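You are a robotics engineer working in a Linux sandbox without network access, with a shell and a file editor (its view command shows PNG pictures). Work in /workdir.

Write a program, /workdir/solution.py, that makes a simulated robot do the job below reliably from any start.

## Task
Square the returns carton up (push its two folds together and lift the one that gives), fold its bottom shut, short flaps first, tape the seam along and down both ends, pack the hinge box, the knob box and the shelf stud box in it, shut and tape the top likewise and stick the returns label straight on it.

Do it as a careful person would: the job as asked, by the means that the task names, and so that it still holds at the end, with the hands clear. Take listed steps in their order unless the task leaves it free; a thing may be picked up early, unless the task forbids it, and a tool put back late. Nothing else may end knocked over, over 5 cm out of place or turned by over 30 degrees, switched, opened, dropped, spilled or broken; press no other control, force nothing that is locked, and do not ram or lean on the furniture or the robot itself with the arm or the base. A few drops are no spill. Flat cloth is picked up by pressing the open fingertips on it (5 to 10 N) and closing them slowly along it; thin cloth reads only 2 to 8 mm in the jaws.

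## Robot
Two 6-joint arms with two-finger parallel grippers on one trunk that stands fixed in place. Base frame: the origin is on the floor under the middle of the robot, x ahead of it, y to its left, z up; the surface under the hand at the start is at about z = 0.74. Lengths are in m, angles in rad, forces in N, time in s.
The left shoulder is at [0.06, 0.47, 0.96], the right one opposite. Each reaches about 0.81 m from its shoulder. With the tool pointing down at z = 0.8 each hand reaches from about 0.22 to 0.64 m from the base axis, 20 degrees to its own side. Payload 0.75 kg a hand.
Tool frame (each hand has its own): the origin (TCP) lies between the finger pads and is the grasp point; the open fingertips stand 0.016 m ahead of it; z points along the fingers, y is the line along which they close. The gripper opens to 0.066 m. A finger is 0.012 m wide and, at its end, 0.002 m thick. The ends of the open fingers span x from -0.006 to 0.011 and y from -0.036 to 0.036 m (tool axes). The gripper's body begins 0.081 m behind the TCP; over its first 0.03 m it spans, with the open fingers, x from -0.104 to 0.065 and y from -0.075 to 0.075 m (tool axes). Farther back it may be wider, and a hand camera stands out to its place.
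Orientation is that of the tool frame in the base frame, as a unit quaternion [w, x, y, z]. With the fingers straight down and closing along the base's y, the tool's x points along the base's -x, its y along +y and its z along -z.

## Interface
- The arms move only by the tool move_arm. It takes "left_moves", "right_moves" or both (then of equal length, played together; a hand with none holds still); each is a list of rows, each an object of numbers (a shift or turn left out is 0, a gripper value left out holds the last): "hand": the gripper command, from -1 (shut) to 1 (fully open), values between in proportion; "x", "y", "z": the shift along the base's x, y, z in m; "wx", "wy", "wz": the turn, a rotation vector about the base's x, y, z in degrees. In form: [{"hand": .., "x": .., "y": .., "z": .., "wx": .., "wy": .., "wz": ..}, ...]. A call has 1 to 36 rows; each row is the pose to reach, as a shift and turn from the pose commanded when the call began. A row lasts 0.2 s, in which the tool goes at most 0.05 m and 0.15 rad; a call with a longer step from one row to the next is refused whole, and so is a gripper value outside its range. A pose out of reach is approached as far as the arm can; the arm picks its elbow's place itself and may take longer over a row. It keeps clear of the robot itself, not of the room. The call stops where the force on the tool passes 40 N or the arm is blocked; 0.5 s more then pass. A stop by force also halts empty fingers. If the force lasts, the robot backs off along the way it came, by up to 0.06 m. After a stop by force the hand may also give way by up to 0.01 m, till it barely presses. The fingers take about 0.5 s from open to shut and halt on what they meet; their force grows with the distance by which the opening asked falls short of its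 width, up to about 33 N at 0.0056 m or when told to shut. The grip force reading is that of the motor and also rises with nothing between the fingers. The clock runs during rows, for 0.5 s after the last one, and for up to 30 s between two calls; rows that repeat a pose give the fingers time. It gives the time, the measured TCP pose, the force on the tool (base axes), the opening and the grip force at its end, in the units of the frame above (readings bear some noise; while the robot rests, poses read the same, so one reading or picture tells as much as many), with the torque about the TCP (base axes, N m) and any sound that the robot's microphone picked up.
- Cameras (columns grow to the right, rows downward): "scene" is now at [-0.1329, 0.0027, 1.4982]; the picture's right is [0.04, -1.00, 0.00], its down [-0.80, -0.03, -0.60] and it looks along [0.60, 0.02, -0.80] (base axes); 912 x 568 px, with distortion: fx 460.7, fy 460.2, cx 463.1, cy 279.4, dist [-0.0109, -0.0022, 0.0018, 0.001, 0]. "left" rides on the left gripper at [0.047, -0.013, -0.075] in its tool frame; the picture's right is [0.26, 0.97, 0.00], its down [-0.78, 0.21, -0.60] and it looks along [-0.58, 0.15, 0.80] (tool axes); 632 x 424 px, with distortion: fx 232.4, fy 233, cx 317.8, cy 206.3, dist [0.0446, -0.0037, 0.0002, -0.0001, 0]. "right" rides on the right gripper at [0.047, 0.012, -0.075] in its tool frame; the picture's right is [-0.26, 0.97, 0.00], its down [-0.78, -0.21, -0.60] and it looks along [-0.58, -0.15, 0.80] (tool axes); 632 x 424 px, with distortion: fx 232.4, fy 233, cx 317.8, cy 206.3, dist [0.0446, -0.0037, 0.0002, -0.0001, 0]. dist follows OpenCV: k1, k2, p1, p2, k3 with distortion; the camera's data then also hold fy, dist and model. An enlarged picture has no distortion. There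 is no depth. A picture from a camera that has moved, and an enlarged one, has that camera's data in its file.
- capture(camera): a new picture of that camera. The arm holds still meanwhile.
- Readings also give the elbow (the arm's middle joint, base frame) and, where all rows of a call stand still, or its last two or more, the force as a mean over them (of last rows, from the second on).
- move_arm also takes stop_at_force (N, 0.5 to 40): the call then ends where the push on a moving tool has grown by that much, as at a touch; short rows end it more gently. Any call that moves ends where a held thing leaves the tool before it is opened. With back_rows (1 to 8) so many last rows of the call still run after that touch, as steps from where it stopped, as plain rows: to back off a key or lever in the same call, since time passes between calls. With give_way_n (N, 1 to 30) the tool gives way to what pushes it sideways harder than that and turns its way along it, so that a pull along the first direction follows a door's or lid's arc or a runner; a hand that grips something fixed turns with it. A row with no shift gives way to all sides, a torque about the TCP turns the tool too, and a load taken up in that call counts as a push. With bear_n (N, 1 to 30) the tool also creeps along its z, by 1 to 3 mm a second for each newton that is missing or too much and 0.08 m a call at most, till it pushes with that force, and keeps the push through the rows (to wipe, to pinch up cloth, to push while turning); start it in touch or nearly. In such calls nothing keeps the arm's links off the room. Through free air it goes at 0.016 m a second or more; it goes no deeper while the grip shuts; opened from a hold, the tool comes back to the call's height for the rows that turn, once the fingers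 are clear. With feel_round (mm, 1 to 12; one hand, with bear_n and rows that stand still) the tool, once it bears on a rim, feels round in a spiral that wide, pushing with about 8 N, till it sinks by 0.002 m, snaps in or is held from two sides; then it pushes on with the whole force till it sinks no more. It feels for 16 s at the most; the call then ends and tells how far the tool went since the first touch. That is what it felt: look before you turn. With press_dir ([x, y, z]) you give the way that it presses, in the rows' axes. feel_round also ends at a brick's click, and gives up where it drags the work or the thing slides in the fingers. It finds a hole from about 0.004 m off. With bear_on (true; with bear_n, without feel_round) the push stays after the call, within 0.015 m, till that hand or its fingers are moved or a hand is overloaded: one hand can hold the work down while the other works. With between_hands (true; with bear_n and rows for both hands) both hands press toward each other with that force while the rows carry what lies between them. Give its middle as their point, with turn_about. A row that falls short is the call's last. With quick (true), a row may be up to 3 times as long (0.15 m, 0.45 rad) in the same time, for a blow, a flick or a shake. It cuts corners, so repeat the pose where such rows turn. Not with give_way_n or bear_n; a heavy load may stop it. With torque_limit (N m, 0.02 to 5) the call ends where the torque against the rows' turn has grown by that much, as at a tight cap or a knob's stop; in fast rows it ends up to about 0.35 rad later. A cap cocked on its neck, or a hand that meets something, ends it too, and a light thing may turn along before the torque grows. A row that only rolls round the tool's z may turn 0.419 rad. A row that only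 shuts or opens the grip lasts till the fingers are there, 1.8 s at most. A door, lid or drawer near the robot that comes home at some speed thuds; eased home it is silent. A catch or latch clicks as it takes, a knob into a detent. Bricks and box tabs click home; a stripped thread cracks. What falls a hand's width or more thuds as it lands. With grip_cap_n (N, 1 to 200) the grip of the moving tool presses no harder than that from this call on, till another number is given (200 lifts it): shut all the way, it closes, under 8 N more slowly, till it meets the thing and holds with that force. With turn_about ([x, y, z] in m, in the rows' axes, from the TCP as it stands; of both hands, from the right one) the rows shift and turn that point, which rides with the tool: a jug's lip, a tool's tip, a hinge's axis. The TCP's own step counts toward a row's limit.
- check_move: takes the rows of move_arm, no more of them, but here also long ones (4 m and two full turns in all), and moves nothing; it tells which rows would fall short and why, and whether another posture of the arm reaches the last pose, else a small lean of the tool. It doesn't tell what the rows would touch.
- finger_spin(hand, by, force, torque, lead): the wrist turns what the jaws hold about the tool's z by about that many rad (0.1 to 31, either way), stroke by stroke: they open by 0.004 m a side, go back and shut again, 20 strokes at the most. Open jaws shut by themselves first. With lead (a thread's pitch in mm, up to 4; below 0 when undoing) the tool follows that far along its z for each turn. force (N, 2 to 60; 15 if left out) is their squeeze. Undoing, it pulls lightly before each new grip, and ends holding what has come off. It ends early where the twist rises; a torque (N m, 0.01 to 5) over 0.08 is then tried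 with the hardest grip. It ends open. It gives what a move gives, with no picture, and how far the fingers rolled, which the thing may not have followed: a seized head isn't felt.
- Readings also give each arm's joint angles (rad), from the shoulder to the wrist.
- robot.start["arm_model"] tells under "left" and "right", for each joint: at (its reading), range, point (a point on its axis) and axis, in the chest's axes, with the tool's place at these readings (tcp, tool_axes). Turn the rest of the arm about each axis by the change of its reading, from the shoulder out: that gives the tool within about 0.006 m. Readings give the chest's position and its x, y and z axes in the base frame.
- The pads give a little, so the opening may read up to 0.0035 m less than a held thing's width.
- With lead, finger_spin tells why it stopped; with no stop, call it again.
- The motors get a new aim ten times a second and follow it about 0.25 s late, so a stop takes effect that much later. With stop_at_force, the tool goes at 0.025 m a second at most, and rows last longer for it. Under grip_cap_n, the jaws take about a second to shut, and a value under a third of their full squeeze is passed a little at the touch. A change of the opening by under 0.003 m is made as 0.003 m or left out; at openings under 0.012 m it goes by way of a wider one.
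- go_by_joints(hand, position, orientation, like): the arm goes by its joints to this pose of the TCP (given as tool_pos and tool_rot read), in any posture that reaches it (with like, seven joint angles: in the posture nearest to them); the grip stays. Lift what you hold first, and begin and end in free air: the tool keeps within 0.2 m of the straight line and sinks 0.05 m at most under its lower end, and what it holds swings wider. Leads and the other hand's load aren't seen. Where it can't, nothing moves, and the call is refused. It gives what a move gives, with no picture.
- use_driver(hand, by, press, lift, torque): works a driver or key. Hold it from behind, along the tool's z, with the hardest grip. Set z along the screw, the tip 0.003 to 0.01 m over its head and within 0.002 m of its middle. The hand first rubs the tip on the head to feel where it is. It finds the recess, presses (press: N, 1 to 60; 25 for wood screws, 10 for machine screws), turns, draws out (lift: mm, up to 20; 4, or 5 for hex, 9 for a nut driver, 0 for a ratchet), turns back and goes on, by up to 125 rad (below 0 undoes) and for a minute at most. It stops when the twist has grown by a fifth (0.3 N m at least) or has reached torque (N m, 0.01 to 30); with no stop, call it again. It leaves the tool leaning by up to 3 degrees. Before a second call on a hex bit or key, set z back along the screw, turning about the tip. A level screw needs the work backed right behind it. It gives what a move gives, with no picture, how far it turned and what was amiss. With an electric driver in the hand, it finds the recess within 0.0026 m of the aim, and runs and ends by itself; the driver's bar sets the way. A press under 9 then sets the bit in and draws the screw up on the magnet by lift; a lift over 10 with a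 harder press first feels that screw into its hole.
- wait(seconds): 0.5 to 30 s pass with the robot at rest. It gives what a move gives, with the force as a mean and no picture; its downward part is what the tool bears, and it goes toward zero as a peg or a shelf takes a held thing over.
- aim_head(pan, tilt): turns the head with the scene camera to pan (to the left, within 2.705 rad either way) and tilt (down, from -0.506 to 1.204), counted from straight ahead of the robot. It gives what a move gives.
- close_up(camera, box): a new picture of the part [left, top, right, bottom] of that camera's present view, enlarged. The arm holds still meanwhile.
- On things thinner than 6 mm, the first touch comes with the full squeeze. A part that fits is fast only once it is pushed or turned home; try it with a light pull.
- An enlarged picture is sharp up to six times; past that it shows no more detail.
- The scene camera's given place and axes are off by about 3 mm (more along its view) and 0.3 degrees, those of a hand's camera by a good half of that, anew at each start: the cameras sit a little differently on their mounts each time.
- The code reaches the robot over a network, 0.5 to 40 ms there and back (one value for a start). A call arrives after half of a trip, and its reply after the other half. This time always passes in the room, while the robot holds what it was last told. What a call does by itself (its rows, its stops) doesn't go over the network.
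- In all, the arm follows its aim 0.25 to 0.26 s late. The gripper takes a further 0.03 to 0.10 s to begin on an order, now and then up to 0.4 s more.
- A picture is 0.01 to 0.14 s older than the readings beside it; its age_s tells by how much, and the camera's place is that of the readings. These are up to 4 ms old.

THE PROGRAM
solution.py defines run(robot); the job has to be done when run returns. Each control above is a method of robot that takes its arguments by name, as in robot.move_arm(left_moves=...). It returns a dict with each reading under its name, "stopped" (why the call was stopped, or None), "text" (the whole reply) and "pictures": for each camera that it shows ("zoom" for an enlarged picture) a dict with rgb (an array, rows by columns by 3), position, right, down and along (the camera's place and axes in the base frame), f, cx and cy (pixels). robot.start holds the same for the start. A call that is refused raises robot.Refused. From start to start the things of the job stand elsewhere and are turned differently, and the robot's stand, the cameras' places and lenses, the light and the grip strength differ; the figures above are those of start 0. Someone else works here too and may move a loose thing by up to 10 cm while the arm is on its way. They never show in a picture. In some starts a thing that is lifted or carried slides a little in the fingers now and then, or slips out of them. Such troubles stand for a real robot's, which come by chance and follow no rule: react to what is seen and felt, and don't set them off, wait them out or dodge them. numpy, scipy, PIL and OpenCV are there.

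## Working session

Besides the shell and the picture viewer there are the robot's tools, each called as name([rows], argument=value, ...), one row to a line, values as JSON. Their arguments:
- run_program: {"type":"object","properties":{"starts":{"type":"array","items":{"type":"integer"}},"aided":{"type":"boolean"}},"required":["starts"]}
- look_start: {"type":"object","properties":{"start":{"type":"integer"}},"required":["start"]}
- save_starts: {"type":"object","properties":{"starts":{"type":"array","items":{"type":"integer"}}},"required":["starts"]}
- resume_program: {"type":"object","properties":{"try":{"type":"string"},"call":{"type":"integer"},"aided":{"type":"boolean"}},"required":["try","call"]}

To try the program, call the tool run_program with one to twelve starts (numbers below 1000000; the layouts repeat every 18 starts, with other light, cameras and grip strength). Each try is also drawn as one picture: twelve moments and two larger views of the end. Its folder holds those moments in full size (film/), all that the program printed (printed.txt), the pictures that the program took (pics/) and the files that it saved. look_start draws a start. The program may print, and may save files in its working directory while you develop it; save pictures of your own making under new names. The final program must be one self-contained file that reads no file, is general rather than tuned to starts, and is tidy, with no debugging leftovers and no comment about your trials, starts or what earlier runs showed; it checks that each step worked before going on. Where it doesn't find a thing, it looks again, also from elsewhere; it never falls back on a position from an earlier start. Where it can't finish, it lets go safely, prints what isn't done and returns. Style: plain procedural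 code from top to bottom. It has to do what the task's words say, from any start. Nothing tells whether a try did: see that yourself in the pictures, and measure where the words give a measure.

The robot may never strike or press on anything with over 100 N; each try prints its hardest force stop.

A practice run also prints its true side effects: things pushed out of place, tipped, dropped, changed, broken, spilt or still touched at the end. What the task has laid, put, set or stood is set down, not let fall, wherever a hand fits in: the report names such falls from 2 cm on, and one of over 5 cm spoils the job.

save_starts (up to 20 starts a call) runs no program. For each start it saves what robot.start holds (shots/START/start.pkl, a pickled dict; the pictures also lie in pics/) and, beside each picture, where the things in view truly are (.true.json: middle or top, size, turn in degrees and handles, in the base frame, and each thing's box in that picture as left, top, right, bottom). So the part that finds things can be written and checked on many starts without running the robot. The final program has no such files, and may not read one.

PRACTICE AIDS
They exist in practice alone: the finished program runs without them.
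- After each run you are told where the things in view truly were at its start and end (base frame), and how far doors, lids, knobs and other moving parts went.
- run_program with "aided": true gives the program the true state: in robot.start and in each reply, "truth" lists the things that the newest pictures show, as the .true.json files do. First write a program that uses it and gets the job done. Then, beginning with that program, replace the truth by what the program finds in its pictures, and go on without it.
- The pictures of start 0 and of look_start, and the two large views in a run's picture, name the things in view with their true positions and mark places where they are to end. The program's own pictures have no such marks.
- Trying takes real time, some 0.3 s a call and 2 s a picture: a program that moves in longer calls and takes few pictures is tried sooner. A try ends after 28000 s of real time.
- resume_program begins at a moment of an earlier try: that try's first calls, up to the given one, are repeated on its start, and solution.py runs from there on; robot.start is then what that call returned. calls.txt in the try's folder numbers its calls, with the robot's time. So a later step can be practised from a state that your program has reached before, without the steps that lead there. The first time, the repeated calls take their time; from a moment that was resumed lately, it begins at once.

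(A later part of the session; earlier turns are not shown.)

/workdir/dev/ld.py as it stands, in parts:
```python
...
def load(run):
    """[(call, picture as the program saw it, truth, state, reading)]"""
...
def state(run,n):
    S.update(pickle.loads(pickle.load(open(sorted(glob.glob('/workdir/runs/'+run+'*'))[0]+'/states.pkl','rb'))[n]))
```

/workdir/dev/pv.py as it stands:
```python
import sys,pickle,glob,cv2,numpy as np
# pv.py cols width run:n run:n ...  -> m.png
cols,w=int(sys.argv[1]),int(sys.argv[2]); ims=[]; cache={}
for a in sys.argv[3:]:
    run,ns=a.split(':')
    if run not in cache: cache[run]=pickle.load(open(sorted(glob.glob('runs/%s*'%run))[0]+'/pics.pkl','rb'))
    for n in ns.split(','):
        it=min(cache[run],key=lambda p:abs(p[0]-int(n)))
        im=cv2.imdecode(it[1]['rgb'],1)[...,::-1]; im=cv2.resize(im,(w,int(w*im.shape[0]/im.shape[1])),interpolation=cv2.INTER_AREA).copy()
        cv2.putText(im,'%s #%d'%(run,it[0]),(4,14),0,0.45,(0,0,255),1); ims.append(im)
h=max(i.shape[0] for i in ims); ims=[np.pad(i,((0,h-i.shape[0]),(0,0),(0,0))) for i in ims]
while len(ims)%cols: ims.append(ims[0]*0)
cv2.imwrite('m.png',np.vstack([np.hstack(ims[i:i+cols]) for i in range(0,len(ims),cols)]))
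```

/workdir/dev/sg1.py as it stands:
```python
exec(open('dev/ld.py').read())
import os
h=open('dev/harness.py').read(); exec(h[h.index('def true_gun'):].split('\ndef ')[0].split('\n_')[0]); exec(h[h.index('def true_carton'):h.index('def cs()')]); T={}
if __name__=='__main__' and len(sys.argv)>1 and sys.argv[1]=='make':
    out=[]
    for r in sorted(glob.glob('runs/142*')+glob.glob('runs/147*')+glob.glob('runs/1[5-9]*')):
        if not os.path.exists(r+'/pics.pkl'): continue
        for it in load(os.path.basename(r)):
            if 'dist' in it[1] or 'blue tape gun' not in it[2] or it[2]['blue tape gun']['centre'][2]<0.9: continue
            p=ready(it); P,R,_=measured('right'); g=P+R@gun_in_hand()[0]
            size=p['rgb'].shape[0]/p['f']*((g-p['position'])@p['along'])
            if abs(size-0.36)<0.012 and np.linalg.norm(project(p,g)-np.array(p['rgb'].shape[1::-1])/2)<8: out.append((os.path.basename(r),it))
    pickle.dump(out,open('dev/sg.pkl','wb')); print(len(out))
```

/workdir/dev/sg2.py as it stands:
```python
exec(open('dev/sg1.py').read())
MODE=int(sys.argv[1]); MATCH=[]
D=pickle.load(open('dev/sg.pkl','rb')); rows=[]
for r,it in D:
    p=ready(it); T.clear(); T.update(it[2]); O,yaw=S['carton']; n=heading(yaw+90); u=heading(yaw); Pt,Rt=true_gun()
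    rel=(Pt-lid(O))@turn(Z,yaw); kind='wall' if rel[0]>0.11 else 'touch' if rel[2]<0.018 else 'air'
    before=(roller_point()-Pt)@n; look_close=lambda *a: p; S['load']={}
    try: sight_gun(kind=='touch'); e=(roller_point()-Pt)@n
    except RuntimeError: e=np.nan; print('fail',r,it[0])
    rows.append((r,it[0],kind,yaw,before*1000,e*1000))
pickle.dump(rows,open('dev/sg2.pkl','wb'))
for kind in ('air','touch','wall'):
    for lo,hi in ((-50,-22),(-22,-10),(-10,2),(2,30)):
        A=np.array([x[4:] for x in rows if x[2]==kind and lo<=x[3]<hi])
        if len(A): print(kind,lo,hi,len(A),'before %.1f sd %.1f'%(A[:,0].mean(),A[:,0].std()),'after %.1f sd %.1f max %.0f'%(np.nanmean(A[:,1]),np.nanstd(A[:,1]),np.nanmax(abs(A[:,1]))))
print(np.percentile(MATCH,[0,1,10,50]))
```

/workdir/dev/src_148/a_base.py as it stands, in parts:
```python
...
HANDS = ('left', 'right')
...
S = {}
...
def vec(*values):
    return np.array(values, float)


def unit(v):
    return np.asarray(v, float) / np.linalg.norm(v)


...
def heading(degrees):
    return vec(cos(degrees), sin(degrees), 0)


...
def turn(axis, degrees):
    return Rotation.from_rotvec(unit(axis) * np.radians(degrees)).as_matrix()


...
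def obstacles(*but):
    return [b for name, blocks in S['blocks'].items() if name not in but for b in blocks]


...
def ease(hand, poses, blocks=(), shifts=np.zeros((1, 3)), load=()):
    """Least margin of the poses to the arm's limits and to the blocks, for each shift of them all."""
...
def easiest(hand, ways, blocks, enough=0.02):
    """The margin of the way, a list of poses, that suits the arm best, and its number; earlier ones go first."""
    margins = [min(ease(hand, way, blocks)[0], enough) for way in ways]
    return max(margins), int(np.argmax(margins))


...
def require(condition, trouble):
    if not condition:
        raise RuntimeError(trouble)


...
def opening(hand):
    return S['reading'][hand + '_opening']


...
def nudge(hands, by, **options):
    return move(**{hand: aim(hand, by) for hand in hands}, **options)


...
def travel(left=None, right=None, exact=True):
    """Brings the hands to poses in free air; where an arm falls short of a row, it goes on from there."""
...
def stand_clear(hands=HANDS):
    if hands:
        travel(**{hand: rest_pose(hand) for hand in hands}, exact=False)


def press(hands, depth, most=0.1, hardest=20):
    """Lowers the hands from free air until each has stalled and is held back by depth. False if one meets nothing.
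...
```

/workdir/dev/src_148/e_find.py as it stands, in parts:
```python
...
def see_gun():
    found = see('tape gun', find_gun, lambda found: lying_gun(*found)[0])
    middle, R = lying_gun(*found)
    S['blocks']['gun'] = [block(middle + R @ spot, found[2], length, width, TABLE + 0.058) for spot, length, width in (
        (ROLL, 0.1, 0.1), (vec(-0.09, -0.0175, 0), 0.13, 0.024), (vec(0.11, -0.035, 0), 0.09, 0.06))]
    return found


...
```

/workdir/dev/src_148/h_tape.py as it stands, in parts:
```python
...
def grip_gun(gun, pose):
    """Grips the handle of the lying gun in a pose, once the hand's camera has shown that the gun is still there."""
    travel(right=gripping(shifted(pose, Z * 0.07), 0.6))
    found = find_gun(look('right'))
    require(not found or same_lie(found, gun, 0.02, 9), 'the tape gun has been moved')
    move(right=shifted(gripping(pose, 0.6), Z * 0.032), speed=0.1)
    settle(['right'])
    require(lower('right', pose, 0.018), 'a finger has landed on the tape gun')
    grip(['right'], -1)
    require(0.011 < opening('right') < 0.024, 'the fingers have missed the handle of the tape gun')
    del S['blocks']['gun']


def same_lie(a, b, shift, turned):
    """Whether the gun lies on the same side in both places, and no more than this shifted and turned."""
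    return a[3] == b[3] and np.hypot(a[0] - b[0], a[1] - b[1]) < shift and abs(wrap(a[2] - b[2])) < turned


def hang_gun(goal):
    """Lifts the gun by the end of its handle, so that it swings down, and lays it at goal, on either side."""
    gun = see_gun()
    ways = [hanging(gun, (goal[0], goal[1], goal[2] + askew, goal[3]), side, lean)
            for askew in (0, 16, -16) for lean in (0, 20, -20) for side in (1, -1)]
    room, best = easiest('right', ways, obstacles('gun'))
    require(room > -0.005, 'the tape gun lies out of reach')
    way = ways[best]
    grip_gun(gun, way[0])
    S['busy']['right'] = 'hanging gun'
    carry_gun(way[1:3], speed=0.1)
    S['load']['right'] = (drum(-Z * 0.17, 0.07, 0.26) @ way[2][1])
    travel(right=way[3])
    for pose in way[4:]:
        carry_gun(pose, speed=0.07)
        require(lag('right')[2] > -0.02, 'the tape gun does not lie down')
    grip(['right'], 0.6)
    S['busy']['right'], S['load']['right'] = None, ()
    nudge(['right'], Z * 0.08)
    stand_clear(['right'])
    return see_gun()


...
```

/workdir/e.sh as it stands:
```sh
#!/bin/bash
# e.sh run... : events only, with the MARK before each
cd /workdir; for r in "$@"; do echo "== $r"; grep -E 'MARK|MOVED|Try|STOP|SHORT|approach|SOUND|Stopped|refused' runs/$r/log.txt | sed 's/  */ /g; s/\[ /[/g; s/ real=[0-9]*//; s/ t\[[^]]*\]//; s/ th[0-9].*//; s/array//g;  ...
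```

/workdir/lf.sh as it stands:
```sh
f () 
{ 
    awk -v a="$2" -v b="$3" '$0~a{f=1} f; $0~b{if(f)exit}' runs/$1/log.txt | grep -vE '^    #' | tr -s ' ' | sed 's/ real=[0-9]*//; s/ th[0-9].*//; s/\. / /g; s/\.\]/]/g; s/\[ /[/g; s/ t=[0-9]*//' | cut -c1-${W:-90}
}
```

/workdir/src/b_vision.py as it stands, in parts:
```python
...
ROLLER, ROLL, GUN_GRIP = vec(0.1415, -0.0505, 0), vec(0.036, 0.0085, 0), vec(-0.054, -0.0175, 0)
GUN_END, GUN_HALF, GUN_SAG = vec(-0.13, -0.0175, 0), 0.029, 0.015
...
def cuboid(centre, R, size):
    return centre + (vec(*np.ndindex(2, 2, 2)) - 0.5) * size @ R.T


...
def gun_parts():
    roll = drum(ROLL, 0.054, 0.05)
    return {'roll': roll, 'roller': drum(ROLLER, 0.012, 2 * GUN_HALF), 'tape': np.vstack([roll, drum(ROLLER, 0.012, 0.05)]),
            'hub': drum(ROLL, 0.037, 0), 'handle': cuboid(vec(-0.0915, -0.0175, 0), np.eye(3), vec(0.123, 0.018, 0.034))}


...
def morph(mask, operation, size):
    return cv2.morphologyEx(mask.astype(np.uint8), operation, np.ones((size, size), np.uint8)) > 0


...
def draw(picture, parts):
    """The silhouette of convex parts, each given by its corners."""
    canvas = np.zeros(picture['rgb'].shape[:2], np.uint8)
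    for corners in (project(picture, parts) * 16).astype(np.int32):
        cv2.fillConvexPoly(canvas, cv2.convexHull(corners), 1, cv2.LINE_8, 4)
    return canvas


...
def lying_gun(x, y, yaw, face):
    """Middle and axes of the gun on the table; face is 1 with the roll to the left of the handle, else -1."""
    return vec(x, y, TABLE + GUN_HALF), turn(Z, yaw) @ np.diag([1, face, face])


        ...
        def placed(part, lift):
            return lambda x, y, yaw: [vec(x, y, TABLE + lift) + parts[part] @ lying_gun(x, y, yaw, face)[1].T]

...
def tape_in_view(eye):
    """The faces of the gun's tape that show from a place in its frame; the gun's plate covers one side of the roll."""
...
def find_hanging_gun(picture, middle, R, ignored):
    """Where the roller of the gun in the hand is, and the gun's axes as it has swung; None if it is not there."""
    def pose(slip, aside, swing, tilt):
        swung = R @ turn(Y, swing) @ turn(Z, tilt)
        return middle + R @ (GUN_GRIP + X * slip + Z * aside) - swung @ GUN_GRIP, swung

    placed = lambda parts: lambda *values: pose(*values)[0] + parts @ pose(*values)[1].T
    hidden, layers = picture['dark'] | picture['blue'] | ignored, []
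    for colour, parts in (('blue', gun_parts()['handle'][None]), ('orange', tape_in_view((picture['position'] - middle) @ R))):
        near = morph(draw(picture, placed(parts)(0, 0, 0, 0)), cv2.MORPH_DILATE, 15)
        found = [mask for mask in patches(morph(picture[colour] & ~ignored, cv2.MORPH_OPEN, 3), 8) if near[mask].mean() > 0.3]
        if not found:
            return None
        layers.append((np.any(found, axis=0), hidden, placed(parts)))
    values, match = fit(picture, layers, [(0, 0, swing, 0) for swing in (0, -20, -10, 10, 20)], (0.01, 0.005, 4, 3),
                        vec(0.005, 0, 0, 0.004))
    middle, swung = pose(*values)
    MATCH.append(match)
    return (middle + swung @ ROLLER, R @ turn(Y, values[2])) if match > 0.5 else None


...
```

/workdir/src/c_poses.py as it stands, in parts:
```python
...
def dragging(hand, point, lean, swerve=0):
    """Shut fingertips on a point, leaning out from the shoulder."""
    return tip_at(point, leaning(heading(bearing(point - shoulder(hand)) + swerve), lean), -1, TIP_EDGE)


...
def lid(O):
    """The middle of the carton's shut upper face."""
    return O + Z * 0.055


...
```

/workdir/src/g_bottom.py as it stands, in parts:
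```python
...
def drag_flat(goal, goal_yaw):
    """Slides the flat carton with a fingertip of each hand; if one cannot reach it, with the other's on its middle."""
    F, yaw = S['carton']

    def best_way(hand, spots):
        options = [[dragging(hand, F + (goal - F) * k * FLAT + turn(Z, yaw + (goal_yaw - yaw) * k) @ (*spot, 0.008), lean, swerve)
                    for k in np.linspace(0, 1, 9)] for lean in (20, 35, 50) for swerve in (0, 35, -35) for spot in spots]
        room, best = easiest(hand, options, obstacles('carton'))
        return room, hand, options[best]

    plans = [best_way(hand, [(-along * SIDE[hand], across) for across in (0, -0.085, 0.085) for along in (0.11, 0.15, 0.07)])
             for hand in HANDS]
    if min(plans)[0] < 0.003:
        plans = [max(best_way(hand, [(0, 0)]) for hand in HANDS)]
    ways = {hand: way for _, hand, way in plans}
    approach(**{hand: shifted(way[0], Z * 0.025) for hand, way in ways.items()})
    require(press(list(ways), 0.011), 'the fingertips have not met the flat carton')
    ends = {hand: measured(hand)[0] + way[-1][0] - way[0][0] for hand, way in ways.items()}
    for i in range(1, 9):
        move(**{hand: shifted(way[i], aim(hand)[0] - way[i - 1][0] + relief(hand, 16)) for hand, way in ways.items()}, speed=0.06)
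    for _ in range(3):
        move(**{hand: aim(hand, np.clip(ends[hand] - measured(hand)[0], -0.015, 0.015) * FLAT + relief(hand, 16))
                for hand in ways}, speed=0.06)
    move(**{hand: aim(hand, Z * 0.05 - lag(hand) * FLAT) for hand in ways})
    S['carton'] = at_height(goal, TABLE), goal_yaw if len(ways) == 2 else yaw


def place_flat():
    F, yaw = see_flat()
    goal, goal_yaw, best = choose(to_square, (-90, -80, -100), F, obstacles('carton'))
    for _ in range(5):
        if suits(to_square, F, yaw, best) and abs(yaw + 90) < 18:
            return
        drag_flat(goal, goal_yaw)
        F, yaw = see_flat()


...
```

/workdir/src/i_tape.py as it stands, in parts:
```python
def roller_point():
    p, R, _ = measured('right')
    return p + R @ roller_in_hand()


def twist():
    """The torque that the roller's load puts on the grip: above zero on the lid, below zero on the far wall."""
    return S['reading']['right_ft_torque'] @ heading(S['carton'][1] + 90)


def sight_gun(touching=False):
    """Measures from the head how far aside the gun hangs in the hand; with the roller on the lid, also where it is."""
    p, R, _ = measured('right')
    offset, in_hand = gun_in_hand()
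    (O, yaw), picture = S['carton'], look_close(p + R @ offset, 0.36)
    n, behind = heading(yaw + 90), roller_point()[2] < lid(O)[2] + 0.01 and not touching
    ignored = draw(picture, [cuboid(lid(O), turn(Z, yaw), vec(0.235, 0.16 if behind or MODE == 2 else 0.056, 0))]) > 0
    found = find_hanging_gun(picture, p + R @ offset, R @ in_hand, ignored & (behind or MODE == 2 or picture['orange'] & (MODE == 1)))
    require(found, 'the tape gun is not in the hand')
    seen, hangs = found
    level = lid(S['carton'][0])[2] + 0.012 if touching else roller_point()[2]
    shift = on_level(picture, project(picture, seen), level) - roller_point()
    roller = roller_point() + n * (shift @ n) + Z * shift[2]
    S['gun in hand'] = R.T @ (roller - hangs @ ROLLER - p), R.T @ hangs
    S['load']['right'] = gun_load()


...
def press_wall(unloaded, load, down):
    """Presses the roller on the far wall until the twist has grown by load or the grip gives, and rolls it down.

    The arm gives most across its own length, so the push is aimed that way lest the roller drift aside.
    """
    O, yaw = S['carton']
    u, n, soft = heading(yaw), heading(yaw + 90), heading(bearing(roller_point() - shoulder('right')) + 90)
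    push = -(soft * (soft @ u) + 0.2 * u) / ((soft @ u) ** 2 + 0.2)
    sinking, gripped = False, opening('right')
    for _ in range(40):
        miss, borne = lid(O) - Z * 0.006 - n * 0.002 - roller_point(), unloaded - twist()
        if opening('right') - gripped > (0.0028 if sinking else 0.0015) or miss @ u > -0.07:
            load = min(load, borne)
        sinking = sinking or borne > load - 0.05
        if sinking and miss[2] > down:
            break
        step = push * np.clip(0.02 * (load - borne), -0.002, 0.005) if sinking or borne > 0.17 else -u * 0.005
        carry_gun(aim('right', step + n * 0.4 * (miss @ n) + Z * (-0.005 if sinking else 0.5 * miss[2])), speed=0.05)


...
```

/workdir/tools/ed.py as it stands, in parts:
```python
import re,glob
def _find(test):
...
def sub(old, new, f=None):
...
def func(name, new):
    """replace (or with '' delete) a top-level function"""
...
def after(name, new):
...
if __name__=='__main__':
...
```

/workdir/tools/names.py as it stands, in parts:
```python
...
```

View /workdir/m.png

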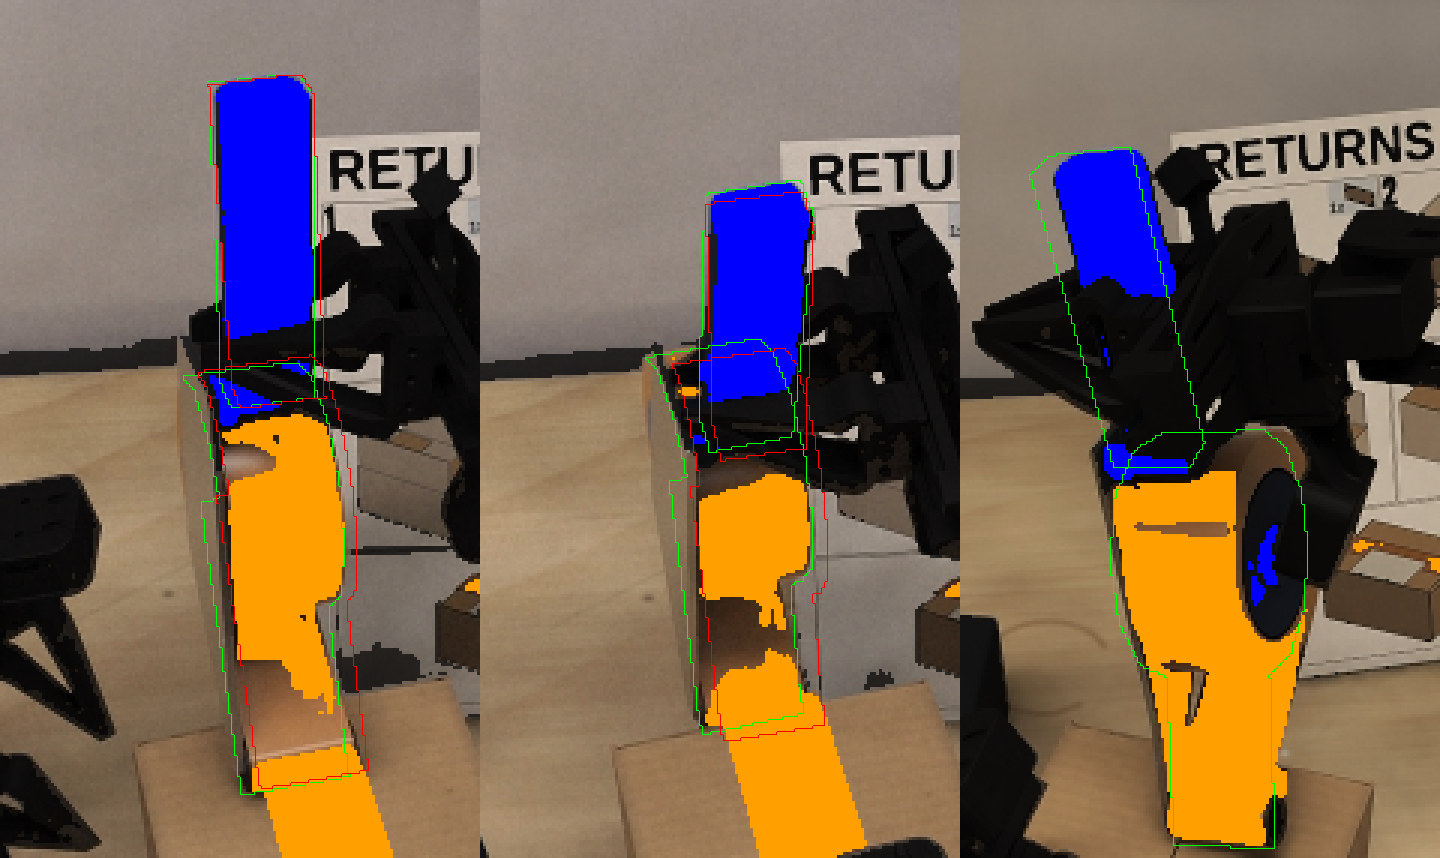

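```bash
cd /workdir && PYTHONPATH=tools python3 - <<'P'
from ed import *
sub("""    hidden, layers = picture['dark'] | picture['blue'] | ignored, []
    for colour, parts in (('blue', gun_parts()['handle'][None]), ('orange', tape_in_view((picture['position'] - middle) @ R))):
        near = morph(draw(picture, placed(parts)(0, 0, 0, 0)), cv2.MORPH_DILATE, 15)
""","""    eye, plate = (picture['position'] - middle) @ R, cuboid(vec(0.05, -0.01, -0.033), np.eye(3), vec(0.2, 0.14, 0.022))
    hidden, layers = picture['dark'] | picture['blue'] | ignored, []
    if eye[2] < 0:
        hidden |= draw(picture, placed(plate[None])(0, 0, 0, 0)) > 0
    for colour, parts in (('blue', gun_parts()['handle'][None]), ('orange', tape_in_view(eye))):
        near = morph(draw(picture, np.vstack([placed(parts)(0, 0, swing, 0) for swing in (-12, 0, 12)])), cv2.MORPH_DILATE, 15)
""")
sub("""    n, behind = heading(yaw + 90), roller_point()[2] < lid(O)[2] + 0.01 and not touching
    ignored = draw(picture, [cuboid(lid(O), turn(Z, yaw), vec(0.235, 0.16 if behind or MODE == 2 else 0.056, 0))]) > 0
    found = find_hanging_gun(picture, p + R @ offset, R @ in_hand, ignored & (behind or MODE == 2 or picture['orange'] & (MODE == 1)))
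""","""    n, top = heading(yaw + 90), draw(picture, [cuboid(lid(O), turn(Z, yaw), vec(0.235, 0.16, 0))]) > 0
    found = find_hanging_gun(picture, p + R @ offset, R @ in_hand, top)
""")
sub("level = lid(S['carton'][0])[2] + 0.012 if touching","level = lid(O)[2] + 0.012 if touching")
P
python3 dev/sg2.py 2 | sed 's/before.*after//'
```

```text
air -50 -22 24  0.1 sd 3.7 max 9
air -22 -10 70  0.4 sd 2.5 max 7
air -10 2 22  0.9 sd 2.2 max 5
air 2 30 17  4.2 sd 2.2 max 9
touch -50 -22 29  0.8 sd 2.9 max 8
touch -22 -10 101  0.6 sd 2.7 max 8
touch -10 2 21  1.4 sd 2.3 max 6
touch 2 30 17  5.5 sd 2.1 max 10
wall -50 -22 11  -0.8 sd 3.5 max 7
wall -22 -10 49  -1.2 sd 2.1 max 6
wall -10 2 10  -0.7 sd 3.5 max 6
wall 2 30 11  5.7 sd 4.2 max 14
[0.623 0.646 0.687 0.752]
```

```bash
cd /workdir && PYTHONPATH=tools python3 - <<'P'
from ed import *
sub("hidden, layers = picture['dark'] | picture['blue'] | ignored, []","hidden, layers = picture['dark'] | picture['blue'] | picture['card'] | ignored, []")
P
python3 dev/sg2.py 2 | sed 's/before.*after//'
```

```text
air -50 -22 24  0.5 sd 3.1 max 10
air -22 -10 70  -0.2 sd 2.2 max 6
air -10 2 22  -0.5 sd 2.4 max 5
air 2 30 17  1.9 sd 1.5 max 3
touch -50 -22 29  0.4 sd 3.6 max 11
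touch -22 -10 101  1.0 sd 3.2 max 12
touch -10 2 21  -0.1 sd 2.6 max 5
touch 2 30 17  3.8 sd 1.9 max 7
wall -50 -22 11  0.2 sd 4.6 max 13
wall -22 -10 49  -0.7 sd 2.1 max 6
wall -10 2 10  0.2 sd 1.9 max 4
wall 2 30 11  2.1 sd 1.4 max 4
[0.755 0.789 0.83  0.874]
```

```bash
cd /workdir && PYTHONPATH=tools python3 - <<'P'
from ed import *
sub("picture['dark'] | picture['blue'] | picture['card'] | ignored, []","picture['dark'] | picture['blue'] | ignored, []")
sub("hidden |= draw(picture, placed(plate[None])(0, 0, 0, 0)) > 0","hidden |= picture['card'] | (draw(picture, placed(plate[None])(0, 0, 0, 0)) > 0)")
P
python3 dev/sg2.py 2 | sed 's/before.*after//' | paste - - - - ; sed -i '/MATCH.append/d' src/b_vision.py; cat > dev/ws3.py <<'P'
import sys,re,glob,numpy as np
out=[]
for f in sum([sorted(glob.glob('runs/%s*/log.txt'%a)) for a in sys.argv[1:]],[]):
    rows=[]; yaw=0
    for l in open(f):
        m=re.match(r'   carton #\d+ \[.*?\] (\S+)',l)
        if m: yaw=float(m[1])
        m=re.match(r'    #(\d+) \[(.*?)\] lag\[(.*?)\] F\[(.*?)\] M(\S+) o(\S+) TRUE \[(.*?)\] t(\S+) sw(\S+) C\[(.*?)\] (\S+)',l)
        if m: rows.append((int(m[1]),[float(v) for v in m[2].split()],float(m[5]),float(m[6]),[float(v) for v in m[7].split()],float(m[8]),float(m[9])))
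        if 'wall done' in l:
            w=[r for r in rows[-50:] if r[4][0]>110 and r[4][2]<-4 and r[2]<-0.2]
            if w:
                a=min(w,key=lambda r:abs(r[4][2]+14)); b=min(w,key=lambda r:abs(r[4][2]+35)); out.append((yaw,b[3]-w[0][3],a[4][1],b[4][1],b[1][1],w[0][6],b[6]))
            rows=[]
A=np.array(out); np.set_printoptions(precision=1,suppress=True)
print('pried, true n at 14, 35, est n at 35, swing first, last')
for y in ((-50,-22),(-22,-8),(-8,30)):
    for o in ((-1,0.7),(0.7,1.7),(1.7,9)):
        B=A[(A[:,0]>=y[0])&(A[:,0]<y[1])&(A[:,1]>=o[0])&(A[:,1]<o[1])]
        if len(B): print(y,len(B),B[:,1:].mean(0),'sd',B[:,2:4].std(0))
P
python3 dev/ws3.py 138 142 147
```

```text
air -50 -22 24  0.1 sd 3.7 max 9	air -22 -10 70  0.4 sd 2.5 max 7	air -10 2 22  0.0 sd 2.4 max 5	air 2 30 17  1.9 sd 1.5 max 3
touch -50 -22 29  0.8 sd 2.9 max 8	touch -22 -10 101  0.6 sd 2.7 max 8	touch -10 2 21  0.2 sd 2.1 max 4	touch 2 30 17  3.8 sd 1.9 max 7
wall -50 -22 11  -0.8 sd 3.5 max 7	wall -22 -10 49  -1.2 sd 2.1 max 6	wall -10 2 10  -1.0 sd 3.0 max 6	wall 2 30 11  2.1 sd 1.4 max 4
[0.623 0.646 0.687 0.753]			
pried, true n at 14, 35, est n at 35, swing first, last
(-50, -22) 8 [ 0.5  1.5  2.5 -1.1 -1.4  0.9] sd [6.3 7.3]
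(-50, -22) 5 [ 2.1 -4.2  2.2  0.2 -2.   2.8] sd [2.5 3.9]
(-22, -8) 35 [ 0.3 -1.1 -0.9 -0.6 -1.4  0.3] sd [5.6 6.3]
(-22, -8) 15 [ 1.2 -0.5  2.9  0.5 -1.6  1.9] sd [6.4 6.6]
(-22, -8) 37 [ 2.3  2.3  6.5  0.3 -1.4  3.4] sd [7.9 7.7]
(-8, 30) 8 [ 0.3  6.5  4.9 -0.4 -0.1  1.1] sd [5.1 4.9]
(-8, 30) 4 [ 1.2 11.2 14.   0.2  0.5  4. ] sd [2.9 2.9]
(-8, 30) 11 [ 2.3 10.7 15.2  0.4  0.7  5.2] sd [7.3 6.3]
```

```bash
cd /workdir && PYTHONPATH=tools python3 - <<'P'
from ed import *
sub("""        miss, borne = lid(O) - Z * 0.006 - n * 0.002 - roller_point(), unloaded - twist()
        if opening('right') - gripped > (0.0028 if sinking else 0.0015) or miss @ u > -0.07:""",
"""        borne, pried = unloaded - twist(), opening('right') - gripped
        miss = lid(O) - Z * 0.006 - n * (0.003 + 2 * pried) - roller_point()
        if pried > (0.0028 if sinking else 0.0015) or miss @ u > -0.07:""")
sub("""so the push is aimed that way lest the roller drift aside.
""","""so the push is aimed that way lest the roller drift aside.
    Fingers that are pried apart let the gun swing to the left, so the aim moves right as they open.
""")
P
. ./lf.sh; W=130 f 147_start46 'MARK 1040' 'Stopped' | tail -14; python3 - <<'P'
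exec(open('/workdir/dev/ld.py').read())
L=load('147_start46')
for i in L:
    if i[0]>1025:
        t=i[2].get('blue tape gun'); print(i[0],t and (np.round(t['centre'],3),round(t['yaw']),t.get('tilt')), end='; ')
P
python3 dev/pv.py 3 520 147_start46:1041,1046,1100
```

```text
MARK 1040 take_gun O[0.368 -0.037 0.792] y-172.0 t[-0 -0 1]
 carton #1041 [0.369 -0.036] 8.0 [] m0.87 err [1 1] -0.0
 STOP #1042 stopped in row 6 (right hand): the held thing left the tool; the commanded pose is now the measured one
Trying again, because the tape gun is not in the hand
 gun [0.711 -0.797] 92 no truth 1
 gun [0.711 -0.797] 92 no truth 1
Trying again, because the tape gun lies out of reach
 gun [0.711 -0.797] 92 no truth 1
 gun [0.711 -0.796] 92 no truth 1
Stopped, because the tape gun lies out of reach Not done: taping its top, labelling it.
1027 None; 1028 None; 1030 None; 1033 (array([ 0.389, -0.584,  0.769]), 11, 0); 1041 (array([ 0.419, -0.595,  0.95 ]), -30, 87); 1046 None; 1052 None; 1053 None; 1054 None; 1055 None; 1061 None; 1062 None; 
```

View /workdir/m.png

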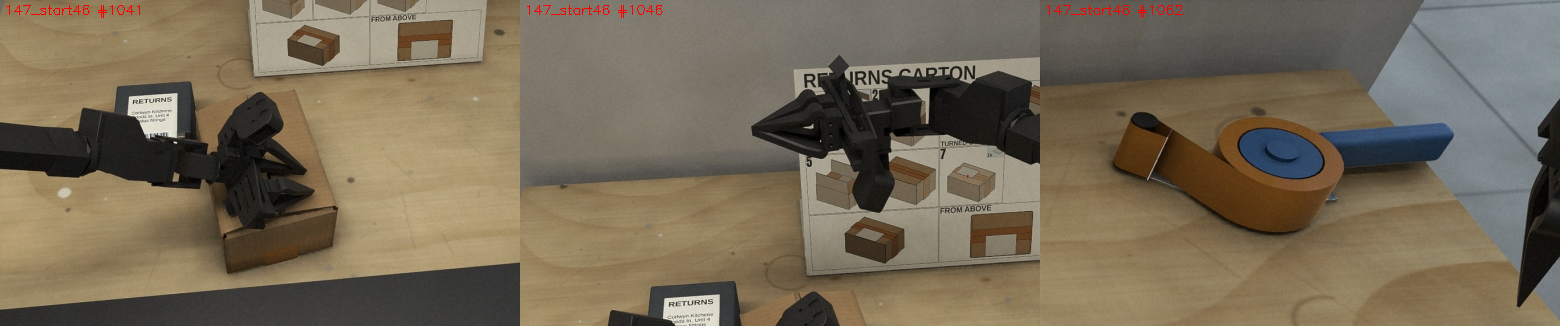

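```bash
cd /workdir && for f in runs/1[0-9][0-9]*/log.txt; do grep -B30 "held thing left" $f | grep -E "MARK|held thing" | tail -n +1 | awk -v f=${f#runs/} '/^MARK/{m=$3":"$2} /held thing/{print f, m, $2, $6, $7}'; done | sed 's/\/log.txt//' | paste - - -; ls -d runs/1[0-9][0-9]* | while read d; do grep -c "take_gun" $d/log.txt 2>/dev/null; done | awk '{s+=$1} END {print s" gun takes"}'; cat src/f_boxes.py
```

```text
105_start6 get_bearings:56 #112 3 (left	114_start6 shift_box:78 #88 2 (left	127_start12 shift_box:75 #88 5 (left
135_start12 shift_box:195 #213 3 (left	135_start12 spread_flaps:861 #878 1 (left	135_start12 pack_box:946 #960 3 (left
138_start10 spread_flaps:787 #802 3 (left	138_start6 pack_box:686 #703 1 (left	142_start30 shift_box:158 #174 1 (right
142_start32 pack_box:930 #945 3 (left	142_start8 spread_flaps:734 #749 1 (left	147_start12 pack_box:941 #954 3 (left
147_start3 arrange:1398 #1405 7 (left	147_start30 shift_box:118 #133 4 (right	147_start34 shift_box:130 #145 4 (left
147_start40 shift_box:116 #133 1 (left	147_start43 pack_box:937 #1052 3 (left	147_start46 take_gun:1040 #1042 6 (right
211 gun takes


# --------------------------------------------------------------- the boxes


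def astride(centre, yaw, grasp, above, grip):
    """Fingers astride a box in a grasp: by how much they are turned from its length, their lean, and how far they hold back."""
    turned, lean, back = grasp
    return on_box(centre - heading(yaw + 180 * round(turned / 180)) * back, heading(yaw + turned), lean, above, grip)


def box_grasp(hand, centre, yaw, blocks, grasps=NEAT_GRASPS):
    """The margin of the best grasp on a box, and that grasp."""
    room, best = easiest(hand, [[astride(centre, yaw, grasp, above, 1) for above in (0, 0.06)] for grasp in grasps], blocks, 0.012)
    return room, grasps[best]


def rough_grasps(name):
    """A narrow box may be taken askew; it turns straight between the fingers."""
    askew = min(1100 * (0.063 - BOXES[name][2]), 25)
    return [(end + askew * k, lean, 0.02 * abs(k) or back) for k in (0, 0.6, -0.6, 1, -1) for back in (0, 0.025)[:2 - bool(k)]
            for lean in (16, 28, 40, 50) for end in (0, 180)]


def take_box(hand, name, grasp):
    """Picks a box up, aiming by the hand's own camera."""
    centre, yaw = S[name]
    _, length, width, height = BOXES[name]
    travel(**{hand: astride(centre, yaw, grasp, 0.06, 1)})
    for above in (0.04, None):
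        found = find_box(look(hand), name)
        require(found and np.linalg.norm(found[0] - centre) < 0.03, 'the %s is not under the hand' % name)
        centre, yaw = found[0], yaw + wrap(found[1] - yaw, 180)
        if above:
            move(**{hand: astride(centre, yaw, grasp, above, 1)})
            settle([hand])
    move(**{hand: astride(centre, yaw, grasp, 0.033, 1)}, speed=0.06)
    require(lower(hand, astride(centre, yaw, grasp, 0, 1)), 'a finger has landed on or beside the ' + name)
    grip([hand], -1, 15)
    require(0.022 < opening(hand) < 0.06, 'the fingers have missed the ' + name)
    p, R, _ = measured(hand)
    S['load'][hand] = (cuboid(centre, turn(Z, yaw + grasp[0]), vec(length, width, height)) - p) @ R
    S['busy'][hand], S['taken at'] = name, aim(hand)
    del S['blocks'][name]
    require(move(**{hand: raised(hand, aim(hand), 0.05)}, speed=0.12), 'the %s has slipped' % name)


def set_down(hand, pose):
    """Lowers the held box from just above the pose until it stands, and opens the fingers a little."""
    name = S['busy'][hand]
    move(**{hand: shifted(pose, Z * 0.016)}, speed=0.1)
    settle([hand])
    for _ in range(12):
        if measured(hand)[0][2] < pose[0][2] - 0.005 or force(hand)[2] > 8:
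            break
        nudge([hand], -Z * 0.004, speed=0.05)
    require(opening(hand) > 0.022, 'the %s has slipped' % name)
    require(measured(hand)[0][2] < pose[0][2] + 0.014, 'the %s has landed on something' % name)
    grip([hand], jaws(opening(hand) + 0.012))
    S['busy'][hand], S['load'][hand] = None, ()


def put_box_back(hand):
    travel(**{hand: shifted(S['taken at'], Z * 0.05)}, exact=False)
    set_down(hand, S['taken at'])


def leeway(name, spots, yaw):
    """How well a box could stay at each spot: clear of the work, in the left hand's reach for packing, and in sight.

    Of the spots that are in the way, those are better from which the left hand can take it on.
    """
    blocks = obstacles(name, 'carton') + [block(*S['packing place'], 0.24, 0.3, 0.9)]
    reach = np.max([ease('left', [astride(0 * Z, yaw, grasp, above, 1) for above in (0, 0.06)], blocks, spots)
                    for grasp in NEAT_GRASPS], axis=0)
    apart = clearance(S['work room'], [box_block(name, 0 * Z, yaw)], -spots)
    hidden = clearance(np.outer((0.02, 0.06, 0.11), (-0.75, -0.38, 1)) + Z * 0.77, blocks, spots) < 0.01
    return np.minimum(reach - 0.006, apart - 0.015) - 0.006 * hidden + 2 * np.minimum(reach - 0.015, 0) * (apart < 0.015)


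def parking_place(hand, name, grasp):
    """The best place at which this hand can put a box down: its leeway, the middle and the box's heading."""
    spots = np.array([(x, y, 0) for x in np.arange(S['near edge'] + 0.05, 0.6, 0.02)
                      for y in np.arange(-0.16, S['left edge'] - 0.05, 0.02)])
    blocks, best = obstacles(name), (-1, None)
    for yaw in range(-150, 181, 30):
        room = np.minimum(ease(hand, [astride(0 * Z, yaw, (0, *grasp[1:]), above, 1) for above in (0, 0.06)], blocks, spots),
                          clearance(np.array(footprint(yaw, 0.06, 0.05)), blocks, spots))
        free = spots[room > 0.006]
        if len(free):
            later = leeway(name, free, yaw)
            scores = (np.minimum(later, 0.02) + 0.5 * np.minimum(room[room > 0.006], 0.02)
                      - 0.01 * np.linalg.norm(free - S[name][0] * FLAT, axis=1) + 0.01 * free[:, 1])
            k = scores.argmax()
            best = max(best, (scores[k], (later[k], free[k], yaw)), key=lambda found: found[0])
    return best[1]


def drag_box(name, takers):
    """Slides a box, with a fingertip on its top, to where one of these hands can grasp it easily. False if it cannot."""
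    centre, yaw = S[name]
    top, blocks = at_height(centre, TABLE + BOXES[name][3]), obstacles(name)
    body = footprint(yaw, BOXES[name][1] / 2, BOXES[name][2] / 2) + centre * FLAT
    for by in (heading(a) * far for far in (0.04, 0.07, 0.11) for a in range(180, 540, 30)):
        if (clearance(body, blocks, np.outer((0.4, 0.7, 1), by)).min() > 0.003 and centre[0] + by[0] > S['near edge'] + 0.04
                and max(box_grasp(hand, centre + by, yaw, blocks, rough_grasps(name)[:16])[0] for hand in takers) > 0.0115):
            for hand in HANDS:
                ways = [[dragging(hand, top + shift, lean, swerve) for shift in (Z * 0.03, 0 * Z, by)]
                        for lean in (15, 28, 40) for swerve in (0, 35, -35, 70, -70)]
                room, best = easiest(hand, ways, blocks)
                if room > 0.008:
                    travel(**{hand: ways[best][0]})
                    require(press([hand], 0.007), 'the fingertip has missed the ' + name)
                    nudge([hand], by + unit(by) * 0.008, speed=0.04)
                    nudge([hand], Z * 0.05)
                    stand_clear([hand])
                    return True
    return False


def carry_box(name, hand, grasp):
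    """Carries a box to the best place within this hand's reach. False if that is hardly better than where it is."""
    centre, yaw = S[name]
    now, place = leeway(name, (centre * FLAT)[None], yaw)[0], parking_place(hand, name, grasp)
    if not place or place[0] < now + 0.006 or place[0] < 0 and np.linalg.norm(place[1] - centre * FLAT) < 0.035:
        return False
    take_box(hand, name, grasp)
    pose = astride(*place[1:], (0, *grasp[1:]), 0, None)
    travel(**{hand: shifted(pose, Z * 0.05)}, exact=False)
    set_down(hand, pose)
    S[name] = at_height(place[1], centre[2]), place[2]
    S['blocks'][name] = [box_block(name, *S[name])]
    move(**{hand: raised(hand, aim(hand), 0.06)})
    stand_clear([hand])
    return True


def shift_box(name):
    """Moves a box one step toward a place where it may stay. False if no hand can bring it to a better one."""
    see_box(name)
    room, grasp = {}, {}
    for hand in HANDS:
        room[hand], grasp[hand] = box_grasp(hand, *S[name], obstacles(name), rough_grasps(name))
    cramped = [hand for hand in HANDS if room[hand] < 0.01]
    moved = (any(carry_box(name, hand, grasp[hand]) for hand in HANDS if hand not in cramped)
             or cramped and drag_box(name, cramped)
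             or any(carry_box(name, hand, grasp[hand]) for hand in cramped if room[hand] > -0.002))
    return bool(moved and see_box(name))


def clear_boxes(least=0.0):
    """Moves the boxes that have less leeway than this, those first that are easiest to take."""
    settled = []
    for name in BOXES:
        see_box(name)
    for _ in range(10):
        names = [name for name in BOXES if name not in settled and leeway(name, (S[name][0] * FLAT)[None], S[name][1])[0] < least]
        if names:
            name = max(names, key=lambda name: box_grasp('left', *S[name], obstacles(name), rough_grasps(name)[:8])[0])
            settled = [] if persist(shift_box, name) else settled + [name]
```

```bash
cd /workdir && PYTHONPATH=tools python3 - <<'P'
from ed import *
sub("""            for hand in HANDS:
                ways = [[dragging(hand, top + shift, lean, swerve) for shift in (Z * 0.03, 0 * Z, by)]
                        for lean in (15, 28, 40) for swerve in (0, 35, -35, 70, -70)]
                room, best = easiest(hand, ways, blocks)
                if room > 0.008:
                    travel(**{hand: ways[best][0]})
                    require(press([hand], 0.007), 'the fingertip has missed the ' + name)
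                    nudge([hand], by + unit(by) * 0.008, speed=0.04)
                    nudge([hand], Z * 0.05)
                    stand_clear([hand])
                    return True
    return False
""","""            if any(slide(hand, name, top, by, 0.007) for hand in HANDS):
                return True
    return False
""")
after('parking_place','''def slide(hand, name, top, by, depth):
    """Presses a fingertip on the top of a thing and draws it over the table. False if the arm has no room for that."""
    ways = [[dragging(hand, top + shift, lean, swerve) for shift in (Z * 0.03, 0 * Z, by)]
            for lean in (15, 28, 40, 50) for swerve in (0, 35, -35, 70, -70)]
    room, best = easiest(hand, ways, obstacles(name), 0.015)
    if room > 0.008:
        travel(**{hand: ways[best][0]})
        require(press([hand], depth), 'the fingertip has missed the ' + name)
        nudge([hand], by + unit(by) * 0.008, speed=0.04)
        nudge([hand], Z * 0.05)
        stand_clear([hand])
    return room > 0.008
''')
sub("""    require(room > -0.005, 'the tape gun lies out of reach')
""","""    if room < -0.005:
        return drag_gun(goal)
""")
after('same_lie','''def drag_gun(goal):
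    """Slides the gun some way toward goal, with a fingertip on its hub."""
    middle, R = lying_gun(*S['tape gun'])
    hub, by = middle + R @ ROLL + Z * GUN_HALF, unit(lying_gun(*goal)[0] - middle) * 0.2
    require(any(slide('right', 'gun', hub, by * share, 0.014) for share in (1, 0.5)), 'the tape gun lies out of reach')
    return see_gun()
''')
sub("""    for _ in range(3):
        if not same_lie(gun, home, 0.03, 24)""","""    for _ in range(5):
        if not same_lie(gun, home, 0.03, 24)""")
P
W=140 ./e.sh 147_start3 | tail -4; grep -A14 "MARK 1398" runs/147_start3/log.txt | cut -c1-100; sed -n '/^def run/,$p' dev/harness.py | sed -n 1,32p | cut -c1-200
```

```text
[160:drag_flat] TRY the carton has stayed flat
[226:drag_flat]  STOP #238 row 1 (left hand):  42 N 
TRY the fingertips have not met the table
[1398:arrange]  STOP #1405 row 7 (left hand): the held thing left the tool
MARK 1398 arrange t=1563 real=1926 O[0.415 0.019 0.792] y160.0 t[-0. -0.  1.] th87.4 bb=90 bt=90 ft=
   STOP #1405 stopped in row 7 (left hand): the held thing left the tool; the commanded pose is now 
MARK 1408 take_label t=1581 real=1941 O[0.415 0.019 0.792] y160.0 t[-0. -0.  1.] th87.4 bb=90 bt=90 
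   carton #1409 [0.421 0.021] -20.2 [] m0.95 err [6. 2.] -0.2  th87.4 bb=90 bt=90 fb=90 ft=90 lt=93 
   stuck (array([10., 31.,  0.]), np.float64(1.3))
   label at [14. 32.  4.] 1 0 [0.845, 0.857]
   carton #1474 [0.421 0.019] -18.7 [] m0.96   
   stuck (array([ 9., 31.,  0.]), np.float64(1.7))
   label at [ 7. 30. -2.] 2 0 [0.845, 0.846]
MARK 1475 stick_label t=1647 real=2033  
The carton is packed, taped and labelled.
def run(robot):
    import sys
    spy = _Spy(robot); V['t0'] = _tm.time(); out = sys.stdout; sys.stdout = open('log.txt', 'w', buffering=1)
    try:
        if not _STATE and not _PLAN: V['keep'] = V['roll'] = 1; return _run(spy)
        if _STATE:
            r = robot.start; key = np.r_[r['left_tool_pos'], r['right_tool_pos'], r['t'] / 1000]
            V['n'], key0, state = min(_STATE, key=lambda s: np.linalg.norm(key - s[1])); V['base'] = V['n']
            if np.linalg.norm(key - key0) > 0.006: print('   REPLAY DIFFERS', np.round(key - key0, 3))
            S.update(_pk.loads(_zl.decompress(_b64.b64decode(state)))); S['robot'] = spy
            T.update({t['name']: t for t in r.get('truth', [])})
            S['scene view']['rgb'] = np.zeros(S['scene view']['rgb'], np.uint8)
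        else: start_up(spy)
        exec(_PLAN, globals())
    except Exception: print(''.join(_tb.format_exc().splitlines(True)[-9:])); hands('at error'); mark('error')
    finally:
        _pk.dump(_LOG, open('states.pkl', 'wb'))
        if _PICS: _pk.dump(_PICS, open('pics.pkl', 'wb'))
        sys.stdout.close(); sys.stdout = out; lines = open('log.txt').read().split('\n')
        print('\n'.join(l[:150] for l in lines if l.startswith(('Try', 'Stop', 'The', '   STOP', '   MOVED', '   REPLAY')) or 'Error' in l)[-700:])
        blank()
def gunpose(*a, **k):
    g = T.get('blue tape gun'); g and print('      gun', g['centre'], g['yaw'], g['tilt'])
_approach = approach
def approach(*a, **k):
    before = true_carton()
    try: return _approach(*a, **k)
    except RuntimeError:
        c = true_carton(); print('   approach #%d: truly' % V['n'], before and before[:2], '->', c and c[:2], 'seen', S['carton'], 'm%.2f' % V.get('match', 0)); raise
_after('stroke', lambda r, *a: print('   stroke ->', S['carton'][0][:2], round(S['carton'][1])))

def tips(tag=''):
```

```bash
cd /workdir && python3 - <<'P'
exec(open('dev/ld.py').read())
state('147_start46',1040); S['tape gun']=(0.711,-0.797,92,1)
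middle,R=lying_gun(*S['tape gun']); hub=middle+R@ROLL+Z*GUN_HALF; by=unit(lying_gun(*S['gun home'])[0]-middle)*0.2
print(hub,by,[round(ease('right',[dragging('right',hub+s,l,0) for s in (Z*0.03,0*Z,by)],obstacles('gun'))[0],3) for l in (15,28,40,50,60)])
P
./b.sh -r 147_start46 1040 '
V["keep"]=1; take_stock(HANDS, True); S["busy"]={h:None for h in HANDS}; S["load"]={h:() for h in HANDS}; S["gun in hand"]=GUN_AS_TAKEN; S["gaze"]=None
_after("press", lambda r,*a,**k: hands("press")); _after("nudge", lambda r,*a,**k: hands("nudge"))
ready_gun(); take_gun(); put_gun_back()'
```

```text
[ 0.701 -0.761  0.798] [-0.167  0.11   0.   ] [np.float64(-0.063), np.float64(-0.015), np.float64(-0.021), np.float64(-0.021), np.float64(-0.021)]
built
```

resume_program(try="147_start46", call=1062, aided=true)

```text
start 46: the program ran to its end; ended at 1341 s after 125 calls; force stops 0; side effects: none; picture: runs/149_start46/film.png
truly, at the start (base frame, m): returns carton middle [0.397, -0.164, 0.742], turned -112.0 degrees; hinge box middle [0.38, 0.108, 0.759], turned -76.0 degrees; returns carton inside top [0.355, -0.148, 0.818], turned -112.0 degrees; knob box middle [0.25, 0.039, 0.759], turned 84.0 degrees; shelf stud box middle [0.529, -0.006, 0.754], turned 94.0 degrees; returns label middle [0.47, 0.125, 0.815], turned -90.0 degrees; label feeder middle [0.496, 0.125, 0.777], turned -90.0 degrees; returns carton back wall middle [0.342, -0.303, 0.751], turned to 178.0 degrees (shut 90.0, open 0.0); returns carton back bottom flap middle [0.259, -0.271, 0.751], turned to 0.0 degrees (shut 90.0, open 0.0); returns carton back top flap middle [0.424, -0.336, 0.751], turned to 0.0 degrees (shut 90.0, open 0.0); returns carton left wall middle [0.409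, -0.131, 0.748], turned to 2.0 degrees (shut 90.0, open 0.0); returns carton front bottom flap middle [0.314, -0.131, 0.742], turned to 0.0 degrees (shut 90.0, open 0.0); returns carton left bottom flap middle [0.33, -0.1, 0.748], turned to 0.0 degrees (shut 90.0, open 0.0); returns carton front top flap middle [0.479, -0.196, 0.742], turned to 0.0 degrees (shut 90.0, open 0.0); returns carton left top flap middle [0.488, -0.162, 0.748], turned to 0.0 degrees (shut 90.0, open 0.0); leaflet middle [0.719, -0.25, 0.873], turned -90.0 degrees
truly, at the end (base frame, m): returns carton middle [0.394, -0.087, 0.792], turned 176.0 degrees; hinge box middle [0.413, -0.017, 0.765], turned 86.0 degrees; returns carton inside top [0.4, -0.01, 0.748], turned 176.0 degrees; knob box middle [0.403, -0.018, 0.802], turned -92.0 degrees; shelf stud box middle [0.346, -0.015, 0.761], turned 88.0 degrees; returns label middle [0.47, 0.125, 0.815], turned -90.0 degrees; blue tape gun middle [0.384, -0.587, 0.769], turned 9.0 degrees
truly, parts that move: returns carton back wall turns from 90 (shut) to 0 (open) degrees: 178 at the start, 45 to 178 on the way, 92.6 at the end; returns carton back bottom flap turns from 90 (shut) to 0 (open) degrees: 0 at the start, -7 to 90.4 on the way, 90 at the end; returns carton back top flap turns from 90 (shut) to 0 (open) degrees: 0 at the start, -109.9 to 76.6 on the way, 72.7 at the end; returns carton left wall turns from 90 (shut) to 0 (open) degrees: 2 at the start, 2 to 135 on the way, 87.4 at the end; returns carton front bottom flap turns from 90 (shut) to 0 (open) degrees: 0 at the start, -1.1 to 90.4 on the way, 90 at the end; returns carton left bottom flap turns from 90 (shut) to 0 (open) degrees: 0 at the start, -9.7 to 150.3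 on the way, 89.7 at the end; returns carton front top flap turns from 90 (shut) to 0 (open) degrees: 0 at the start, -111.5 to 90.2 on the way, 79.7 at the end; returns carton left top flap turns from 90 (shut) to 0 (open) degrees: 0 at the start, -1.9 to 159.7 on the way, 97.2 at the end
   REPLAY DIFFERS [ 0.001 -0.004  0.002 -0.094 -0.063  0.069  0.024]
   MOVED #1046 returns carton [12. 25.  0.] -12 hand 0.57
   MOVED #1046 hinge box [28. 23.  0.] -13 hand 0.65
   MOVED #1046 knob box [28. 26.  0.] -13 hand 0.63
   MOVED #1046 shelf stud box [27. 40.  0.] -13 hand 0.63
   MOVED #1087 blue tape gun [-174.  109.    0.] 1 hand 0.23
   MOVED #1115 blue tape gun [-153.  105.    0.] 8 hand 0.22
```

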